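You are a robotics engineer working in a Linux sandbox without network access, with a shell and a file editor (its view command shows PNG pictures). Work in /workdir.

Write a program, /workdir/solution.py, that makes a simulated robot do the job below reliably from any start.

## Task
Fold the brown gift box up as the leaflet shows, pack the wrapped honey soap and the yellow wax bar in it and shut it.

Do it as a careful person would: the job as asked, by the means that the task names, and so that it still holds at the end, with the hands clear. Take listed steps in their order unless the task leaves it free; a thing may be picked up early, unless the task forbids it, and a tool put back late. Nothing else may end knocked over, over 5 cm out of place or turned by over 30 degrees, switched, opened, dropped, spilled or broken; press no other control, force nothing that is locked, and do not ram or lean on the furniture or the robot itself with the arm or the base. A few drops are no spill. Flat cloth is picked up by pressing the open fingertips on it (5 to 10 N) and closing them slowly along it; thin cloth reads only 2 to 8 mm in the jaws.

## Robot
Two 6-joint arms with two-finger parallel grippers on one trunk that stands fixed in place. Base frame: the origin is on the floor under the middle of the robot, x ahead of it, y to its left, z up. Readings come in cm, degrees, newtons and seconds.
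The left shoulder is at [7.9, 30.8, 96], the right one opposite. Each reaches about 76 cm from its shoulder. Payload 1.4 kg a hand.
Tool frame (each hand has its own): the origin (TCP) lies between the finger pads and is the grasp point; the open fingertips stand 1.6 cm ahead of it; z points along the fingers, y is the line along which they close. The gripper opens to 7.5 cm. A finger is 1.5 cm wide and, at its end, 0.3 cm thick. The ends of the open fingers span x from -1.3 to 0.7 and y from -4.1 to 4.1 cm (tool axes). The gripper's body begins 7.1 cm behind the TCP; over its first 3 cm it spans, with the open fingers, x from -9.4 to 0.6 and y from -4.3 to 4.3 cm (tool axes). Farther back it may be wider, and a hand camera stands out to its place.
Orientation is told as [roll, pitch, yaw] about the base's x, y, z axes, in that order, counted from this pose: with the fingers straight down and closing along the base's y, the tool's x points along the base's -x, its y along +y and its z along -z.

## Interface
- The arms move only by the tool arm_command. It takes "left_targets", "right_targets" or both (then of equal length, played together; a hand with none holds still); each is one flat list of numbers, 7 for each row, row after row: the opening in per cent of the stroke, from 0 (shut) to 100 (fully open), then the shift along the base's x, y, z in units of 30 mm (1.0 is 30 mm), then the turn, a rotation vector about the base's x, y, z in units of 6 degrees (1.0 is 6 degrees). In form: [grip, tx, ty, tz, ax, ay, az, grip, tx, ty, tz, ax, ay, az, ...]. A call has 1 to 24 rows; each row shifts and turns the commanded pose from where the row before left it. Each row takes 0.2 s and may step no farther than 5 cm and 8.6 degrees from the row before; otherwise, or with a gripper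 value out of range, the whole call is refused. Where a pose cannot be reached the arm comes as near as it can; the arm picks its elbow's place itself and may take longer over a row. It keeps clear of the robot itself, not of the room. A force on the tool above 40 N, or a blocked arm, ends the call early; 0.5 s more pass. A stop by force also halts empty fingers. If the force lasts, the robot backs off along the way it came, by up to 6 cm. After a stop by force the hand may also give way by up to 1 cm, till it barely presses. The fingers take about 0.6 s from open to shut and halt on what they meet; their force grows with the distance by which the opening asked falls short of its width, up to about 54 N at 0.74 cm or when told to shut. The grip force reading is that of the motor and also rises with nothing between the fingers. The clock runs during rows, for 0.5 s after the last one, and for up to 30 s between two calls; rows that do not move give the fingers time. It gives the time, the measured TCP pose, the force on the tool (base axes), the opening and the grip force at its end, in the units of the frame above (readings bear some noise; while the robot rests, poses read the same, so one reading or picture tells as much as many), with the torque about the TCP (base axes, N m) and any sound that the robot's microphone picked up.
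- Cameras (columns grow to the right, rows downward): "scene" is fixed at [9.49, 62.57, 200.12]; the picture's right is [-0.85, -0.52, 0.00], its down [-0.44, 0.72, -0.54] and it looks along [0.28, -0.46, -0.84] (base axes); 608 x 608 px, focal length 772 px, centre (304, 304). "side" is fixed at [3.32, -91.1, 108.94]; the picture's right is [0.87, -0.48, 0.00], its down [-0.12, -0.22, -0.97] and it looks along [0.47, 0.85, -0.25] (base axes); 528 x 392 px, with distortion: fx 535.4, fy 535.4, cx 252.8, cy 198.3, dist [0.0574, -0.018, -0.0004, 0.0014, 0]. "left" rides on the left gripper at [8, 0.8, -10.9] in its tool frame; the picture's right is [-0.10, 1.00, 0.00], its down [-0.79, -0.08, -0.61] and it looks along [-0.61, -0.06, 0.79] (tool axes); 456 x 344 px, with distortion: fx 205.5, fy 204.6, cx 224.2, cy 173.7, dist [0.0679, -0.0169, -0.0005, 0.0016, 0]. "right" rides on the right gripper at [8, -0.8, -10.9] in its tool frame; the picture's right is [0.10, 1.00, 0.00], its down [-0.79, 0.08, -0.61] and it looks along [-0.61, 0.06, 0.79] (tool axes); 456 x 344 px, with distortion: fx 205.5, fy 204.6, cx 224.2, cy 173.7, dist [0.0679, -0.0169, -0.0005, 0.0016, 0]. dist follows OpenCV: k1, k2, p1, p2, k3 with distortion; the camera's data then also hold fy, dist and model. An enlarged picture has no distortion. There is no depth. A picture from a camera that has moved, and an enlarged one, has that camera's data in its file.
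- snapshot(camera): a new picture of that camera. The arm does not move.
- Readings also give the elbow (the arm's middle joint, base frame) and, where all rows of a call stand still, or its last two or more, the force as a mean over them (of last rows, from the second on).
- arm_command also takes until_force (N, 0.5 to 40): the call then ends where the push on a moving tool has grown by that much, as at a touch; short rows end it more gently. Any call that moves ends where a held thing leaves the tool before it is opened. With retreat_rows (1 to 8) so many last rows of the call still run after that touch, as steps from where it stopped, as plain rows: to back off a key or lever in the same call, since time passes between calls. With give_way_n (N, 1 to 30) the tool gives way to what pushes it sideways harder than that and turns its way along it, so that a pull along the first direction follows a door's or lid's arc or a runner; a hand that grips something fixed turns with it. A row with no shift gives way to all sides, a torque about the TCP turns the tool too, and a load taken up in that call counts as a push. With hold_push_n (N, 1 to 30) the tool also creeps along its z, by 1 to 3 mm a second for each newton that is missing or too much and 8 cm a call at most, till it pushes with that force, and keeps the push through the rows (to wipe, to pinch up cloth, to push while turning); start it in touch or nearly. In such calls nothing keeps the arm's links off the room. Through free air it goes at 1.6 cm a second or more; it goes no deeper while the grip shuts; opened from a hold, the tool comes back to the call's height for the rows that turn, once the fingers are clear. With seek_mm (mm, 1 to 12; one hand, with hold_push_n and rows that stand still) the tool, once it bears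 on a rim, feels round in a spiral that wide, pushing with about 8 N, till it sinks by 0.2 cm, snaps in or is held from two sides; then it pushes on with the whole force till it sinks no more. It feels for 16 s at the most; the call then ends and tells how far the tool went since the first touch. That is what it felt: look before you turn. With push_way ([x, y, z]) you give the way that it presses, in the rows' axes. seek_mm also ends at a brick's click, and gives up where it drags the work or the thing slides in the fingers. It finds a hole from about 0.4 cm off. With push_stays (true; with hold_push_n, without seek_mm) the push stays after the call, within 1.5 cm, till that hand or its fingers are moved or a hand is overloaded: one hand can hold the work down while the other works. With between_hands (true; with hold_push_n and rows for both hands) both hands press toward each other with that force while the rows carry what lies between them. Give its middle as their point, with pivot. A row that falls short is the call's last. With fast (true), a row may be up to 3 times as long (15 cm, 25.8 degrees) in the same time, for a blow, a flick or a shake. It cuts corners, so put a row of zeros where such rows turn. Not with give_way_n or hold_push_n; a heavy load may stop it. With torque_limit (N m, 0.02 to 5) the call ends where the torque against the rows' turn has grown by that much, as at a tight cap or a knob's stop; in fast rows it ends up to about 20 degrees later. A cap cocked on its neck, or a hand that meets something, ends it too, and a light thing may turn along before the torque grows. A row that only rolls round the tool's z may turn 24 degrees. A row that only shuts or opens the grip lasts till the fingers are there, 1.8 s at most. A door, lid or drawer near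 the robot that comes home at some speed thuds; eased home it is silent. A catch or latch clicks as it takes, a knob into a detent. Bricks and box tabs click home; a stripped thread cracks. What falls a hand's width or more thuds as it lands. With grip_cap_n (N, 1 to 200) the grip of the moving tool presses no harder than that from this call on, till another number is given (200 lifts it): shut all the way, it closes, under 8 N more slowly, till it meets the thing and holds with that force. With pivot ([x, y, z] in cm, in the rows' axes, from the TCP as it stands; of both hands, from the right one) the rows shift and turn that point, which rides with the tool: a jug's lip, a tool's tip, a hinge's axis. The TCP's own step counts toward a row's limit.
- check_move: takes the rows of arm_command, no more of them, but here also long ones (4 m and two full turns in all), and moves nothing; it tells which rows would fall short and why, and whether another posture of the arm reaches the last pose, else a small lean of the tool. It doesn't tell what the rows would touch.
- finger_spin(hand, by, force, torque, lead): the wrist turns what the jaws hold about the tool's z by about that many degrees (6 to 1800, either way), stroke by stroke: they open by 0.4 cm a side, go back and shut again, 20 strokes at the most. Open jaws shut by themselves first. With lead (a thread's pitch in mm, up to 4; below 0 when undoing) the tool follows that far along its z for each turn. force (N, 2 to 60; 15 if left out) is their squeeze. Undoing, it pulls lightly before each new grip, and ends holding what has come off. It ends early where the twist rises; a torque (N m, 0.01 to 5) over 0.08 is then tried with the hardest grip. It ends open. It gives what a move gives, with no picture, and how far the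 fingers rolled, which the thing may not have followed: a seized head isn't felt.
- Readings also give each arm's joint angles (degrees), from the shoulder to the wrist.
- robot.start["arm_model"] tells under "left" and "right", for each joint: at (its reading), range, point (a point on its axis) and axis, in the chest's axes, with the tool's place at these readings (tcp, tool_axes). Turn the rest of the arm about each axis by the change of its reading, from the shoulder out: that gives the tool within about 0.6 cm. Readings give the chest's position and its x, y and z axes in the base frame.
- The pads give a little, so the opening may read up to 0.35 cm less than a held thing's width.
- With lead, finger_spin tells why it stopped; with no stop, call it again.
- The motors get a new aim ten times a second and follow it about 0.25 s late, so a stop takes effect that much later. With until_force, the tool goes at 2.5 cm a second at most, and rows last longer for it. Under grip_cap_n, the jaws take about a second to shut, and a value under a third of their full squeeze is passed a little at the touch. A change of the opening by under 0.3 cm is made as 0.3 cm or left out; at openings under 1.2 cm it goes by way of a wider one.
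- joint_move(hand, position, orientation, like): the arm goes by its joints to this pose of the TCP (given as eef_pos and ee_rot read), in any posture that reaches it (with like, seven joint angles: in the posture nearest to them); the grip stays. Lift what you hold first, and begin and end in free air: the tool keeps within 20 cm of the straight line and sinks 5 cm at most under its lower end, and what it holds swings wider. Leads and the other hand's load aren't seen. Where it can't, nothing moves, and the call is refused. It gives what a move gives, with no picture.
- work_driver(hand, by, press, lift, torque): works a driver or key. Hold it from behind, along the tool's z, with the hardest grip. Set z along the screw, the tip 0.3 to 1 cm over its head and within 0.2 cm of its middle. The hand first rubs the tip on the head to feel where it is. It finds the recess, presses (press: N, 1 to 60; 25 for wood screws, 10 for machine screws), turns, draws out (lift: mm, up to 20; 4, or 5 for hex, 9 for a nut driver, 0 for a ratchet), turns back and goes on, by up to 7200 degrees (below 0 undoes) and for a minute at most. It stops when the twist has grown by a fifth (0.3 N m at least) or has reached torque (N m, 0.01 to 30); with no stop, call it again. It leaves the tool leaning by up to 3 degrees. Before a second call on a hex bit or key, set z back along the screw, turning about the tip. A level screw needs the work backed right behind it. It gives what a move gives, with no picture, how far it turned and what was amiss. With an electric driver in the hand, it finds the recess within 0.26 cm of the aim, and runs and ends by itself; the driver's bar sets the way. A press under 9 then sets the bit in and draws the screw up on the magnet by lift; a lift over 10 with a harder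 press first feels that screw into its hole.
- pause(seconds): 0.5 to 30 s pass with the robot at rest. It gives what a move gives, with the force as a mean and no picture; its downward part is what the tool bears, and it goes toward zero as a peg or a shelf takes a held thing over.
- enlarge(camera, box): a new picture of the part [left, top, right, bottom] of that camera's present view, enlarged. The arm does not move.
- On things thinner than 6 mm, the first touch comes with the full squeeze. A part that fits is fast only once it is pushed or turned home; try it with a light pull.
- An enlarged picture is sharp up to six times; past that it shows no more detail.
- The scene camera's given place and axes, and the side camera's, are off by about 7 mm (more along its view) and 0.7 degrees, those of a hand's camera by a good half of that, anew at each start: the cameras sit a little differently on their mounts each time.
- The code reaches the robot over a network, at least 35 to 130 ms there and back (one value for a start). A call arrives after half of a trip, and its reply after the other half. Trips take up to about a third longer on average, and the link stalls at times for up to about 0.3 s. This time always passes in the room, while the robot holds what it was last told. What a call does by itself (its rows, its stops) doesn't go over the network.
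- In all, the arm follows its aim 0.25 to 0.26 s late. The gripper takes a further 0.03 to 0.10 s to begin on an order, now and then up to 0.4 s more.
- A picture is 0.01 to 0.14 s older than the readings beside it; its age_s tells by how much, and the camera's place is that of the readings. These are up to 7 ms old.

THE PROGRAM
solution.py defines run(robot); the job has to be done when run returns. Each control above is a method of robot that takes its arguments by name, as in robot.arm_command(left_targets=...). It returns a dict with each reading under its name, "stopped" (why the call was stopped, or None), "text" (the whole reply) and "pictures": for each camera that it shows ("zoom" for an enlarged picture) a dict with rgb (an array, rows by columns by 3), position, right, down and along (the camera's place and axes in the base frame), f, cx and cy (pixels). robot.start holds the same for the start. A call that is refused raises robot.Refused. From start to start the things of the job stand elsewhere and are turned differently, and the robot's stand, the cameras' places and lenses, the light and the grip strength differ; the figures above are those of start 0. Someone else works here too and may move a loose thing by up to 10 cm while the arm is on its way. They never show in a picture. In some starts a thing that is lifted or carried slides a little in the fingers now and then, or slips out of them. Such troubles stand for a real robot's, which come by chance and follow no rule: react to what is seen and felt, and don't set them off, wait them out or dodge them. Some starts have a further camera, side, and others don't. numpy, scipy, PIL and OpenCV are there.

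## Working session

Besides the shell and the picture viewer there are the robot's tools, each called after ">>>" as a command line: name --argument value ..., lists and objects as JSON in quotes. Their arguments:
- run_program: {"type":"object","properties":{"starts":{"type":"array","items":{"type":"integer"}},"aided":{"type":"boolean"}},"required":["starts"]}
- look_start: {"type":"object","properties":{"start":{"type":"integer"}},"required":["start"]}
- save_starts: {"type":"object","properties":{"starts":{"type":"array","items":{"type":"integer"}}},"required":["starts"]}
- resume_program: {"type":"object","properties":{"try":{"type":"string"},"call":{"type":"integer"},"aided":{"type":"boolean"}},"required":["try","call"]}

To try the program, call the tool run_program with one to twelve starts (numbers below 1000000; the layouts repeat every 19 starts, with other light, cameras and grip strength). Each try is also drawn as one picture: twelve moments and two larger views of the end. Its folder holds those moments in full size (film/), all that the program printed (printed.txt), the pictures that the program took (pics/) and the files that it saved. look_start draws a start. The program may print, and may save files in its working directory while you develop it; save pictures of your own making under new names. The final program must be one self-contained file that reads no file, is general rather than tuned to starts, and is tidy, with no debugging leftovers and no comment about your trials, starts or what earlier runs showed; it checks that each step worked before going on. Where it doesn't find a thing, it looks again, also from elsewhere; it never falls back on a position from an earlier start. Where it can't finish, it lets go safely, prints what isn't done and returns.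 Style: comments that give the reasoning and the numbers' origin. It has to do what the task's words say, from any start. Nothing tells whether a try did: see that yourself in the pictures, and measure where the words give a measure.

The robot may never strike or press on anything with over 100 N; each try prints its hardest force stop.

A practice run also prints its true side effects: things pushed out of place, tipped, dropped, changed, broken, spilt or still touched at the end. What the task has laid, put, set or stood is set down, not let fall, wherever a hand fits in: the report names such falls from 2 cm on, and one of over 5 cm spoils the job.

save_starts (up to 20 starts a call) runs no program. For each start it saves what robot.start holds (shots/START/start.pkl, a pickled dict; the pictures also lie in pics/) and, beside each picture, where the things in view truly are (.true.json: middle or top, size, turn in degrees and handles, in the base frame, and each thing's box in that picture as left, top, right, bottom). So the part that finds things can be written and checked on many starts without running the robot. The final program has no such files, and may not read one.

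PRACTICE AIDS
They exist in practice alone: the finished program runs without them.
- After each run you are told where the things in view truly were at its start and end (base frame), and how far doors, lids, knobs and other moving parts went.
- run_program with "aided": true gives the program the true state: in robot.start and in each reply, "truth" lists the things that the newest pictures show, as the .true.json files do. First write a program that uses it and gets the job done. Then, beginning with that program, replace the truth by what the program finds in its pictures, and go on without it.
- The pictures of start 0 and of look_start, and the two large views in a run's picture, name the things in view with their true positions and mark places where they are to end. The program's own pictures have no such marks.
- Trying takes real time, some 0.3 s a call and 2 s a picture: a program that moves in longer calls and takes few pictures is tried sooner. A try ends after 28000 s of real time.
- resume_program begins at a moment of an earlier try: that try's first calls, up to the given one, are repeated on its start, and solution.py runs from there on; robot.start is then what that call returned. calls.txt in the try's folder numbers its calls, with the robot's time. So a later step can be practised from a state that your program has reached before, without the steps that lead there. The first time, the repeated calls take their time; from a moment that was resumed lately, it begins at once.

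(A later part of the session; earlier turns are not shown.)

```bash
cd /workdir && ls && ls fin exp src && wc -l fin/* dev.py exp/ops.py && cat mk.sh lg.sh
```

```text
G.py
L.py
V.py
a1.py
a10.py
a11.py
a12.py
a2.py
a3.py
a4.py
a5.py
a6.py
a7.py
a8.py
a9.py
dev.py
exp
fin
gm.py
lg.sh
mk.sh
old
outl.py
pics
rect.py
runs
sheet.py
shots
solution.py
src
start0
study.pkl
top.py
exp:
cal.py
cal1.pkl
e1.py
e10.py
e11.py
e12.py
e13.py
e14.py
e15.py
e16.py
e17.py
e18.py
e19.py
e2.py
e20.py
e21.py
e22.py
e23.py
e24.py
e25.py
e26.py
e27.py
e28.py
e29.py
e3.py
e30.py
e31.py
e32.py
e33.py
e34.py
e35.py
e36.py
e37.py
e4.py
e5.py
e6.py
e7.py
e8.py
e9.py
ops.py

fin:
10_geom.py
20_card.py
30_arm.py
40_vision.py
50_survey.py

src:
lib0.py
lib1.py
lib2.py
lib3.py
  117 fin/10_geom.py
  120 fin/20_card.py
  289 fin/30_arm.py
  354 fin/40_vision.py
   51 fin/50_survey.py
   59 dev.py
  236 exp/ops.py
 1226 total
#!/bin/bash
# dev build: mk.sh [experiment file]
cd /workdir; cat fin/*.py dev.py "$@" > solution.py; echo "run=guarded(run)" >> solution.py; python3 -m py_compile solution.py
#!/bin/bash
d=$(ls -d /workdir/runs/* | tail -1); echo $d; grep -v '^cal\|^view\|^eye' $d/log.txt | cut -c1-${1:-220}
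```

```bash
cd /workdir && cat fin/10_geom.py fin/20_card.py
```

```text
import re
from collections import namedtuple

import cv2
import numpy as np
from scipy.ndimage import map_coordinates
from scipy.spatial.transform import Rotation

# ======================================================================================
# Geometry. Lengths are in cm, angles in degrees, forces in N; a pose is a 4x4 matrix.
# ======================================================================================

X, Y, Z = np.eye(3)
ZERO = np.zeros(3)
DOWN = np.diag([-1.0, 1.0, -1.0])   # the tool's axes at roll = pitch = yaw = 0
TABLE = 74.0                        # height of the table top


def sin(deg):
    return np.sin(np.radians(deg))


def cos(deg):
    return np.cos(np.radians(deg))


def norm(v):
    return np.linalg.norm(v, axis=-1)


def unit(v):
    return v / (norm(v)[..., None] + 1e-12)


def wrap(deg, period=360):
    return (deg + period / 2) % period - period / 2


def polar(centre, deg, radius):
    return centre[0] + radius * cos(deg), centre[1] + radius * sin(deg)


def rot(axis, deg):
    """Rotation matrix about a unit axis."""
    x, y, z = axis
    skew = np.array([[0, -z, y], [z, 0, -x], [-y, x, 0]])
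    return np.eye(3) + sin(deg) * skew + (1 - cos(deg)) * skew @ skew


def from_rotvec(v):
    return rot(unit(v), norm(v))


def axes(z, x):
    """Rotation matrix with the given z axis, and its x axis as near to x as can be."""
    z = unit(z)
    x = unit(x - z * (x @ z))
    return np.stack([x, np.cross(z, x), z], axis=1)


def pose(rotation=np.eye(3), position=ZERO):
    m = np.eye(4)
    m[:3, :3], m[:3, 3] = rotation, position
    return m


def on_table(x, y, yaw):
    return pose(rot(Z, yaw), (x, y, TABLE))


def yaw_of(m):
    return np.degrees(np.arctan2(m[1, 0], m[0, 0]))


def apply(m, points):
    return np.asarray(points, float) @ m[:3, :3].T + m[:3, 3]


def inverse(m):
    return pose(m[:3, :3].T, -m[:3, :3].T @ m[:3, 3])


def shifted(m, by):
    return pose(m[:3, :3], m[:3, 3] + by)


def about(point, axis, deg):
    """The motion that turns about a line."""
    r = rot(axis, deg)
    return pose(r, point - r @ point)


def difference(a, b):
    """Shift and rotation vector that take pose b to pose a."""
    turn = Rotation.from_matrix(a[:3, :3] @ b[:3, :3].T).as_rotvec(degrees=True)
    return np.r_[a[:3, 3] - b[:3, 3], turn]


def nudged(m, by):
    """Pose m moved by such a shift and rotation vector."""
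    return pose(from_rotvec(by[3:]) @ m[:3, :3], m[:3, 3] + by[:3])


def blend(a, b, share):
    return nudged(a, share * difference(b, a))


def squared_up(columns, position):
    """A pose from axes that were rounded for printing."""
    u, _, vt = np.linalg.svd(np.array(columns, float).T)
    return pose(u @ vt, position)


def camera_pose(data):
    return squared_up([data["right"], data["down"], data["along"]], data["position"])


# ======================================================================================
# The card: a mailer blank of 17 stiff panels. Its frame lies on the table under the
# middle of the floor panel: u to the right, v toward the lid, w up. The outline and the
# creases are those of the flat blank, measured in pictures from straight above.
# ======================================================================================

CARD = 0.28                                  # thickness
SIDE, WALL, HEIGHT = 9.33, 5.4, 6.3          # half length, half width, height of the box
LID, TUCK, TUCK_END = 11.69, 22.16, 27.94    # v of the lid's and tuck's creases, and its end
WING = 8.17                                  # u of the wings' creases
CENTROID = np.array([0, 5.6, 0])             # of the flat blank

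Panel = namedtuple("Panel", "parent point axis outline")


def blank_panels():
    """Each panel with its crease; a positive angle folds it toward the box's inside."""
    def panel(parent, point, axis, outline):
        return Panel(parent, np.array([*point, CARD / 2]), np.array([*axis, 0.0]),
                     np.array(outline, float))

    def both_sides(half):
        return half + [(-u, v) for u, v in half[::-1]]

    panels = {
        # The floor's own "crease" is its back edge, about which the whole box can tip.
        "floor": panel(None, (0, WALL), (-1, 0), both_sides([(SIDE, -WALL), (SIDE, WALL)])),
        "front": panel("floor", (0, -WALL), (-1, 0), both_sides(
            [(0.01, -10.63), (0.55, -10.78), (0.98, -11.2), (1.09, -11.71), (9.05, -11.71),
             (9.05, -WALL)])),
        "back": panel("floor", (0, WALL), (1, 0), both_sides([(9.05, WALL), (9.05, 11.75)])),
        "lid": panel("back", (0, LID), (1, 0), both_sides([(8.3, LID), (8.3, 22.25)])),
        "tuck": panel("lid", (0, TUCK), (1, 0), both_sides(
            [(7.77, TUCK), (7.77, 25.78), (7.62, 26.55), (7.05, 27.35), (6.42, 27.76),
             (5.55, TUCK_END)])),
    }
    ear = [(9, 5.77), (13.65, 5.77), (14.02, 6.17), (14.02, 9.94), (11.48, 11.37), (9, 11.53)]
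    right_hand_flaps = (
        ("front ear", "front", 9.0, [(u, -v) for u, v in ear]),
        ("back ear", "back", 9.0, ear),
        ("outer", "floor", SIDE, [(SIDE, -5.42), (9.95, -5.56), (15.72, -5.56), (15.72, 5.56),
                                  (9.95, 5.56), (SIDE, 5.42)]),
        ("top", "outer", 15.63, [(15.63, -5.12), (16.31, -5.1), (16.31, 5.1), (15.63, 5.12)]),
        ("inner", "top", 16.31, [(16.31, -5.1), (22.48, -4.82), (22.48, -3.93), (22.78, -3.68),
                                 (22.78, -2), (22.48, -1.78), (22.48, 1.78), (22.78, 2),
                                 (22.78, 3.68), (22.48, 3.93), (22.48, 4.82), (16.31, 5.1)]),
        ("wing", "lid", WING, [(WING, 12.05), (9.12, 12.16), (9.98, 12.5), (10.92, 13.12),
                               (11.85, 14), (12.82, 15.2), (13.63, 16.46), (13.63, 19.66),
                               (WING, 21.66)]),
    )
    for side, sign in (("right ", 1), ("left ", -1)):
        for name, parent, u, outline in right_hand_flaps:
            panels[side + name] = panel(parent if parent in panels else side + parent,
                                        (sign * u, 0), (0, -sign), np.array(outline) * (sign, 1))
    return panels


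PANELS = blank_panels()
INDEX = {name: i for i, name in enumerate(PANELS)}


def panel_frames(shape):
    """Where each panel is. A shape is x, y and yaw of the card, then each panel's angle."""
    frames = []
    for panel, angle in zip(PANELS.values(), shape[3:]):
        parent = frames[INDEX[panel.parent]] if panel.parent else on_table(*shape[:3])
        frames.append(parent @ about(panel.point, panel.axis, angle))
    return np.array(frames)


def carried_by():
    """[i, j]: does panel i move when crease j folds?"""
    table = np.eye(len(PANELS), dtype=bool)
    for i, panel in enumerate(PANELS.values()):
        if panel.parent:
            table[i] |= table[INDEX[panel.parent]]
    return table


def rim_points(outlines, step):
    """Points along outlines: the outline's number, the point, the outward direction."""
    rows = []
    for i, corners in enumerate(outlines):
        following = np.roll(corners, -1, axis=0)
        sense = np.sign(np.sum(corners[:, 0] * following[:, 1] - corners[:, 1] * following[:, 0]))
        for a, b in zip(corners, following):
            du, dv = sense * unit(b - a)
            count = int(norm(b - a) / step + 0.2)
            rows += [(i, *(a + (b - a) * (k + 0.5) / count), CARD / 2, dv, -du, 0)
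                     for k in range(count)]
    rows = np.array(rows)
    return rows[:, 0].astype(int), rows[:, 1:4], rows[:, 4:]


def panel_charts():
    """For each panel, which cells of 0.5 mm it covers; the flat blank fits in +-30 cm."""
    charts = np.zeros((len(PANELS), 1201, 1201), np.uint8)
    for chart, panel in zip(charts, PANELS.values()):
        cv2.fillPoly(chart, [np.round(panel.outline * 20 + 600).astype(np.int32)], 1)
    return charts > 0


CARRIED_BY = carried_by()
RIM_STEP = 0.6
RIM_PANEL, RIM_POINT, RIM_OUT = rim_points([p.outline for p in PANELS.values()], RIM_STEP)
CHARTS = panel_charts()


def first_hit(frames, eye, rays):
    """How many ray lengths from the eye each ray first meets the card (inf: never)."""
    rotations = frames[:, :3, :3]
    origin = np.einsum("pi,pij->pj", eye - frames[:, :3, 3], rotations)
    local = rays @ rotations
    far = (CARD / 2 - origin[:, 2:]) / (local[..., 2] + 1e-9)
    cell = np.clip((origin[:, None, :2] + far[..., None] * local[..., :2]) * 20 + 600.5, 0, 1200)
    cell = cell.astype(int)
    inside = CHARTS[np.arange(len(frames))[:, None], cell[..., 1], cell[..., 0]]
    return np.where(inside & (far > 0), far, np.inf).min(axis=0)
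```

```bash
cd /workdir && cat fin/30_arm.py
```

```text
# ======================================================================================
# The arms. Their readings are off by up to 1.5 cm and 6 degrees and their joints are soft,
# so every move is planned in true poses and turned into commands through a model.
# ======================================================================================

TIP = np.array([0.05, 0, 1.6])      # the shut fingers' end, in the tool frame
OPEN = 7.5                          # the jaws' widest gap

# Degrees per N m: the give of the motors' position loops (80 and 10 N m/rad), which the
# readings show, and that of the gears behind them, which they don't.
MOTOR_GIVE = np.degrees(1 / np.array([80, 80, 80, 10, 10, 10]))
GEAR_GIVE = np.array([0.095, 0.095, 0.095, 0.33, 0.33, 0.33])
FRICTION_LAG = np.array([0.06, 0.25, 0.12, 0.12, 0.2, 0.08])     # degrees that a joint trails

# An arm's 22 unknown errors and their spread: the joints' zeros, the mount of the arm and
# that of its camera (a shift and a turn each), and the sag of joints 2 to 5 per N m of
# their load. PLAY is what is left over at each joint from one pose to the next.
ARM_ERRORS = np.r_[np.zeros(18), 0.03, 0.04, 0.3, 0.35]
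ARM_SPREAD = np.r_[1.5, 1.5, 1.5, 2, 2.5, 2.5, 0.6, 0.6, 0.6, 1.2, 1.2, 0.5,
                   0.6, 0.4, 0.4, 0.6, 0.6, 0.6, 0.05, 0.05, 0.1, 0.15]
PLAY = np.array([0.15, 0.12, 0.15, 0.25, 0.25, 0.25])

# One waypoint: the tool's true pose, the jaws' gap, the force to push with and the point of
# the tool that pushes. What is left out stays as it was.
To = namedtuple("To", "pose gap force point", defaults=(None,) * 4)
Aim = namedtuple("Aim", "pose gap force point joints way command")


class Trouble(Exception):
    """A step did not go as planned."""


def tool_at(place, rotation, point=TIP):
    """The pose that puts a point of the tool at a place."""
    return pose(rotation, place - rotation @ point)


def block(xs, ys, zs):
    return np.array([(x, y, z) for x in xs for y in ys for z in zs], float)


def hand_parts(gap):
    """The hand as convex parts, with a margin: two fins, the body, the camera's stick."""
    fins = [np.r_[block((-0.8, 1), (s * (gap / 2 - 0.25), s * (gap / 2 + 0.5)), (1.9,)),
                  block((-7.3, 1), (s * (gap / 2 - 0.25), s * (gap / 2 + 2.4)), (-5.4,))]
            for s in (-1, 1)]
    return fins + [block((-9.9, 1), (-4.8, 4.8), (-5.4, -11)),
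                   block((0, 10.5), (-2.5, 2.5), (-9.5, -14))]


class Arm:
    def __init__(self, start, name):
        self.name, self.side = name, 1 if name == "left" else -1
        model, chest = start["arm_model"][name], np.array(start["chest position"])
        self.used = [0, 1, 3, 4, 5, 6]      # the third of the seven readings is no joint
        self.zero, self.limits, points, directions = (
            np.array(model[key], float)[self.used] for key in ("at", "range", "point", "axis"))
        self.points, self.directions = points + chest, unit(directions)
        self.tool = squared_up(model["tool_axes"], np.array(model["tcp"]) + chest)
        self.camera = inverse(self.read_pose(start)) @ camera_pose(start["pictures"][name])
        self.errors = ARM_ERRORS.copy()
        self.aim = Aim(None, OPEN, ZERO, TIP, None, None, None)
        self.halt(start)

    def read_pose(self, reading):
        turn = Rotation.from_euler("xyz", reading[self.name + "_ee_rot"], degrees=True)
        return pose(turn.as_matrix() @ DOWN, reading[self.name + "_eef_pos"])

    def read_joints(self, reading):
        return np.array(reading[self.name + "_joint angles"])[self.used]

    def halt(self, reading):
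        """After a stop the robot counts on from where it stands."""
        self.aim = self.aim._replace(force=ZERO, point=TIP)
        self.aim = self.aim._replace(pose=self.true_pose(reading), joints=self.read_joints(reading),
                                     way=np.zeros(6), command=self.read_pose(reading))
        self.bias = np.zeros(6)

    def chain(self, joints):
        """The tool's pose as the robot reckons it, and each joint's place and axis."""
        m, points, directions = np.eye(4), [], []
        for point, direction, turn in zip(self.points, self.directions, joints - self.zero):
            points.append(apply(m, point))
            directions.append(m[:3, :3] @ direction)
            m = m @ about(point, direction, turn)
        return m @ self.tool, np.array(points), np.array(directions)

    def jacobian(self, joints, point=ZERO):
        tool, points, directions = self.chain(joints)
        return np.r_[np.radians(np.cross(directions, apply(tool, point) - points)).T, directions.T]

    def torques(self, joints, force, point):
        return np.degrees(force @ self.jacobian(joints, point)[:3]) / 100

    def model(self, joints, errors):
        """The tool's true pose at these joint readings, with nothing pushing on it."""
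        tool, points, directions = self.chain(joints)
        # Rough masses (kg) of the links; the fitted sag takes up their error.
        centres = np.r_[(points[1:3] + points[2:4]) / 2, points[4:], [apply(tool, (-4.4, 0, -9))]]
        masses = np.triu(np.ones((4, 5))) * (1.4, 1, 0.45, 0.4, 0.7)
        levers = masses @ centres - masses.sum(axis=1)[:, None] * points[1:5]
        load = 0.098 * (levers[:, 0] * directions[1:5, 1] - levers[:, 1] * directions[1:5, 0])
        tool = self.chain(joints + errors[:6] + np.r_[0, errors[18:] * load, 0])[0]
        middle = pose(position=(35, 0, 80))
        return nudged(middle, errors[6:12]) @ inverse(middle) @ tool

    def locator(self, reading):
        """The tool's true pose at this reading, as a function of the arm's errors."""
        joints = self.read_joints(reading)
        rounding = inverse(self.chain(joints)[0]) @ self.read_pose(reading)
        joints = joints - GEAR_GIVE * self.torques(joints, self.aim.force, self.aim.point)
        return lambda errors: self.model(joints, errors) @ rounding

    def true_pose(self, reading):
        return self.locator(reading)(self.errors)

    def solve(self, goal, joints, point=TIP):
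        """Joints that bring the tool to a true pose, and by how much they miss (cm, degrees).
        At a joint's limit the turn gives way, not the point."""
        low, high = self.limits[:, 0] + 2, self.limits[:, 1] - 2
        weight = np.array([1, 1, 1, 0.02, 0.02, 0.02])
        for _ in range(25):
            now = self.model(joints, self.errors)
            miss = np.r_[apply(goal, point) - apply(now, point), difference(goal, now)[3:]]
            if np.abs(miss).max() < 0.03:
                break
            slope = self.jacobian(joints, point) * weight[:, None]
            for _ in range(3):
                step = np.linalg.solve(slope.T @ slope + 1e-6 * np.eye(6), slope.T @ (miss * weight))
                blocked = ((joints <= low) & (step < 0)) | ((joints >= high) & (step > 0))
                if not blocked.any():
                    break
                slope[:, blocked] = 0
            if np.abs(step).max() < 0.01:
                break
            joints = np.clip(joints + step * min(1, 15 / np.abs(step).max()), low, high)
        return joints, norm(miss[:3]), norm(miss[3:])

    def reaches(self, poses):
        """The joints at each pose of a path, or None if one of them is out of reach."""
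        joints, path = np.array([-20 * self.side, 30, 80, 40, 80, -20 * self.side]), []
        for goal in poses:
            joints, miss, turn = self.solve(goal, joints)
            if miss > 0.1 or turn > 1:
                return None
            path.append(joints)
        return path

    def plan(self, waypoints, step, turn):
        """Rows through the waypoints. A force is made by aiming as far beyond the pose as
        the joints give under it."""
        rows, last = [], self.aim
        for to in waypoints:
            to = to if isinstance(to, To) else To(to)
            goal, gap, force, point = (old if new is None else new for new, old in zip(to, last))
            span = difference(goal, last.pose)
            count = int(max(norm(span[:3]) / step, norm(span[3:]) / turn,
                            norm(force - last.force) / 3) + 0.999) or 1
            first = last
            for share in np.arange(1, count + 1) / count:
                now, push = nudged(first.pose, share * span), first.force + share * (force - first.force)
                joints, miss, lean = self.solve(now, last.joints, point)
                if miss > 0.4 or lean > 40:
                    raise Trouble(f"the {self.name} hand cannot reach {np.round(now[:3, 3])}")
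                way = np.clip(last.way + (joints - last.joints) / 0.3, -1, 1)
                aimed = (joints + self.bias + way * FRICTION_LAG
                         + (MOTOR_GIVE + GEAR_GIVE) * self.torques(joints, push, point))
                last = Aim(self.model(joints, self.errors) if lean > 0.1 else now,
                           first.gap + share * (gap - first.gap), push, point, joints, way,
                           self.chain(np.clip(aimed, *self.limits.T))[0])
                rows.append(last)
        return rows


class Hands:
    """Moves both arms and keeps the newest readings."""

    def __init__(self, robot):
        self.robot, self.reading = robot, robot.start
        self.left, self.right = self.arms = Arm(robot.start, "left"), Arm(robot.start, "right")

    def other(self, arm):
        return self.right if arm is self.left else self.left

    def call(self, control, **arguments):
        reply = getattr(self.robot, control)(**arguments)
        dev_call(self, control, reply)  #DEV
        if "left_eef_pos" in reply:
            self.reading = reply
        return reply

    def where(self, arm):
        return arm.true_pose(self.reading)

    def gap(self, arm):
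        return self.reading[arm.name + "_gripper_width"]

    def wait(self, seconds):
        self.call("pause", seconds=seconds)

    @staticmethod
    def row(gap, change):
        return [float(np.clip(100 * gap / OPEN, 0, 100)), *map(float, change / (3, 3, 3, 6, 6, 6))]

    def move(self, arm, *waypoints, beside=(), step=3.0, turn=7.5, **options):
        """Move an arm through waypoints, at most step cm and turn degrees a row; the other
        arm goes through the waypoints beside at the same time."""
        plans = {arm: arm.plan(waypoints, step, turn)}
        if beside:
            plans[self.other(arm)] = self.other(arm).plan(beside, step, turn)
        count = max(map(len, plans.values()))
        plans = {a: rows + rows[-1:] * (count - len(rows)) for a, rows in plans.items()}
        at, resumed = 0, 0
        while at < count:
            targets, sent = {a.name + "_targets": [] for a in plans}, []
            while at < count and len(sent) < 24:
                changes = {a: difference(rows[at].command, a.aim.command) for a, rows in plans.items()}
                parts = 1 + int(max(max(norm(c[:3]) / 4.8, norm(c[3:]) / 8.4) for c in changes.values()))
                for a, change in changes.items():
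                    a.aim = plans[a][at]._replace(command=nudged(a.aim.command, change / parts))
                    targets[a.name + "_targets"] += self.row(a.aim.gap, change / parts)
                sent.append(at)
                at += parts == 1
            reply = self.call("arm_command", **targets, **options)
            if not reply["stopped"]:
                continue
            # Card that touches both fingers counts as held, and ends the call when it slides
            # off them. That is no trouble here: go on from that row.
            stopped_in = re.search(r"in row (\d+)", reply["text"])
            if "left the tool" not in reply["text"] or not stopped_in or resumed > 4:
                for a in self.arms:
                    a.halt(reply)
                raise Trouble(f"the move was stopped: {reply['stopped']}")
            resumed += 1
            at = sent[min(int(stopped_in.group(1)), len(sent)) - 1]
            for a in self.arms:
                plans.setdefault(a, [a.aim] * count)
                a.aim = a.aim._replace(command=a.read_pose(reply))

    def grip(self, arm, gap, force=200):
        """Open or shut the jaws, wait till they rest, and tell their gap."""
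        for _ in range(3):
            before = self.gap(arm)
            self.move(arm, To(gap=gap), grip_cap_n=force)
            if abs(self.gap(arm) - before) < 0.1 or abs(self.gap(arm) - gap) < 0.15:
                break
        return self.gap(arm)

    def lag(self, arm):
        """From where the pushing point is to where it should be."""
        return apply(arm.aim.pose, arm.aim.point) - apply(self.where(arm), arm.aim.point)

    def steer(self, arm, gain):
        """Make the next rows allow for a share of what the arm now lags behind."""
        miss = difference(arm.aim.pose, self.where(arm))
        arm.bias = arm.bias + gain * np.linalg.solve(arm.jacobian(arm.aim.joints), miss)

    def settle(self, arm, rounds=1):
        """In free air, take out the few millimetres by which friction stops the arm short."""
        for _ in range(rounds):
            if norm(self.lag(arm)) > 0.08:
                self.steer(arm, 1)
                self.move(arm, To())

    def push_along(self, arm, waypoints, each=2, step=0.6, gain=0.7):
        """Move against the card's resistance, correcting the lag on the way."""
        for i in range(0, len(waypoints), each):
            self.move(arm, *waypoints[i:i + each], step=step)
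            dev_lag(self, arm)  #DEV
            self.steer(arm, gain)

    def travel(self, arm, *waypoints, step=3.0):
        """Move through free air: corrections that were made elsewhere no longer hold."""
        arm.bias = np.zeros(6)
        self.move(arm, *waypoints, step=step)

    def can_follow(self, arm, poses):
        """Are these poses in reach one after the other, and clear of the robot itself?"""
        path = arm.reaches(poses)
        if path is None:
            return False
        rows, last = [], arm.aim.command
        for joints in path:
            command = arm.chain(joints)[0]
            rows += self.row(arm.aim.gap, difference(command, last))
            last = command
        return "short" not in self.call("check_move", **{arm.name + "_targets": rows})["text"]
```

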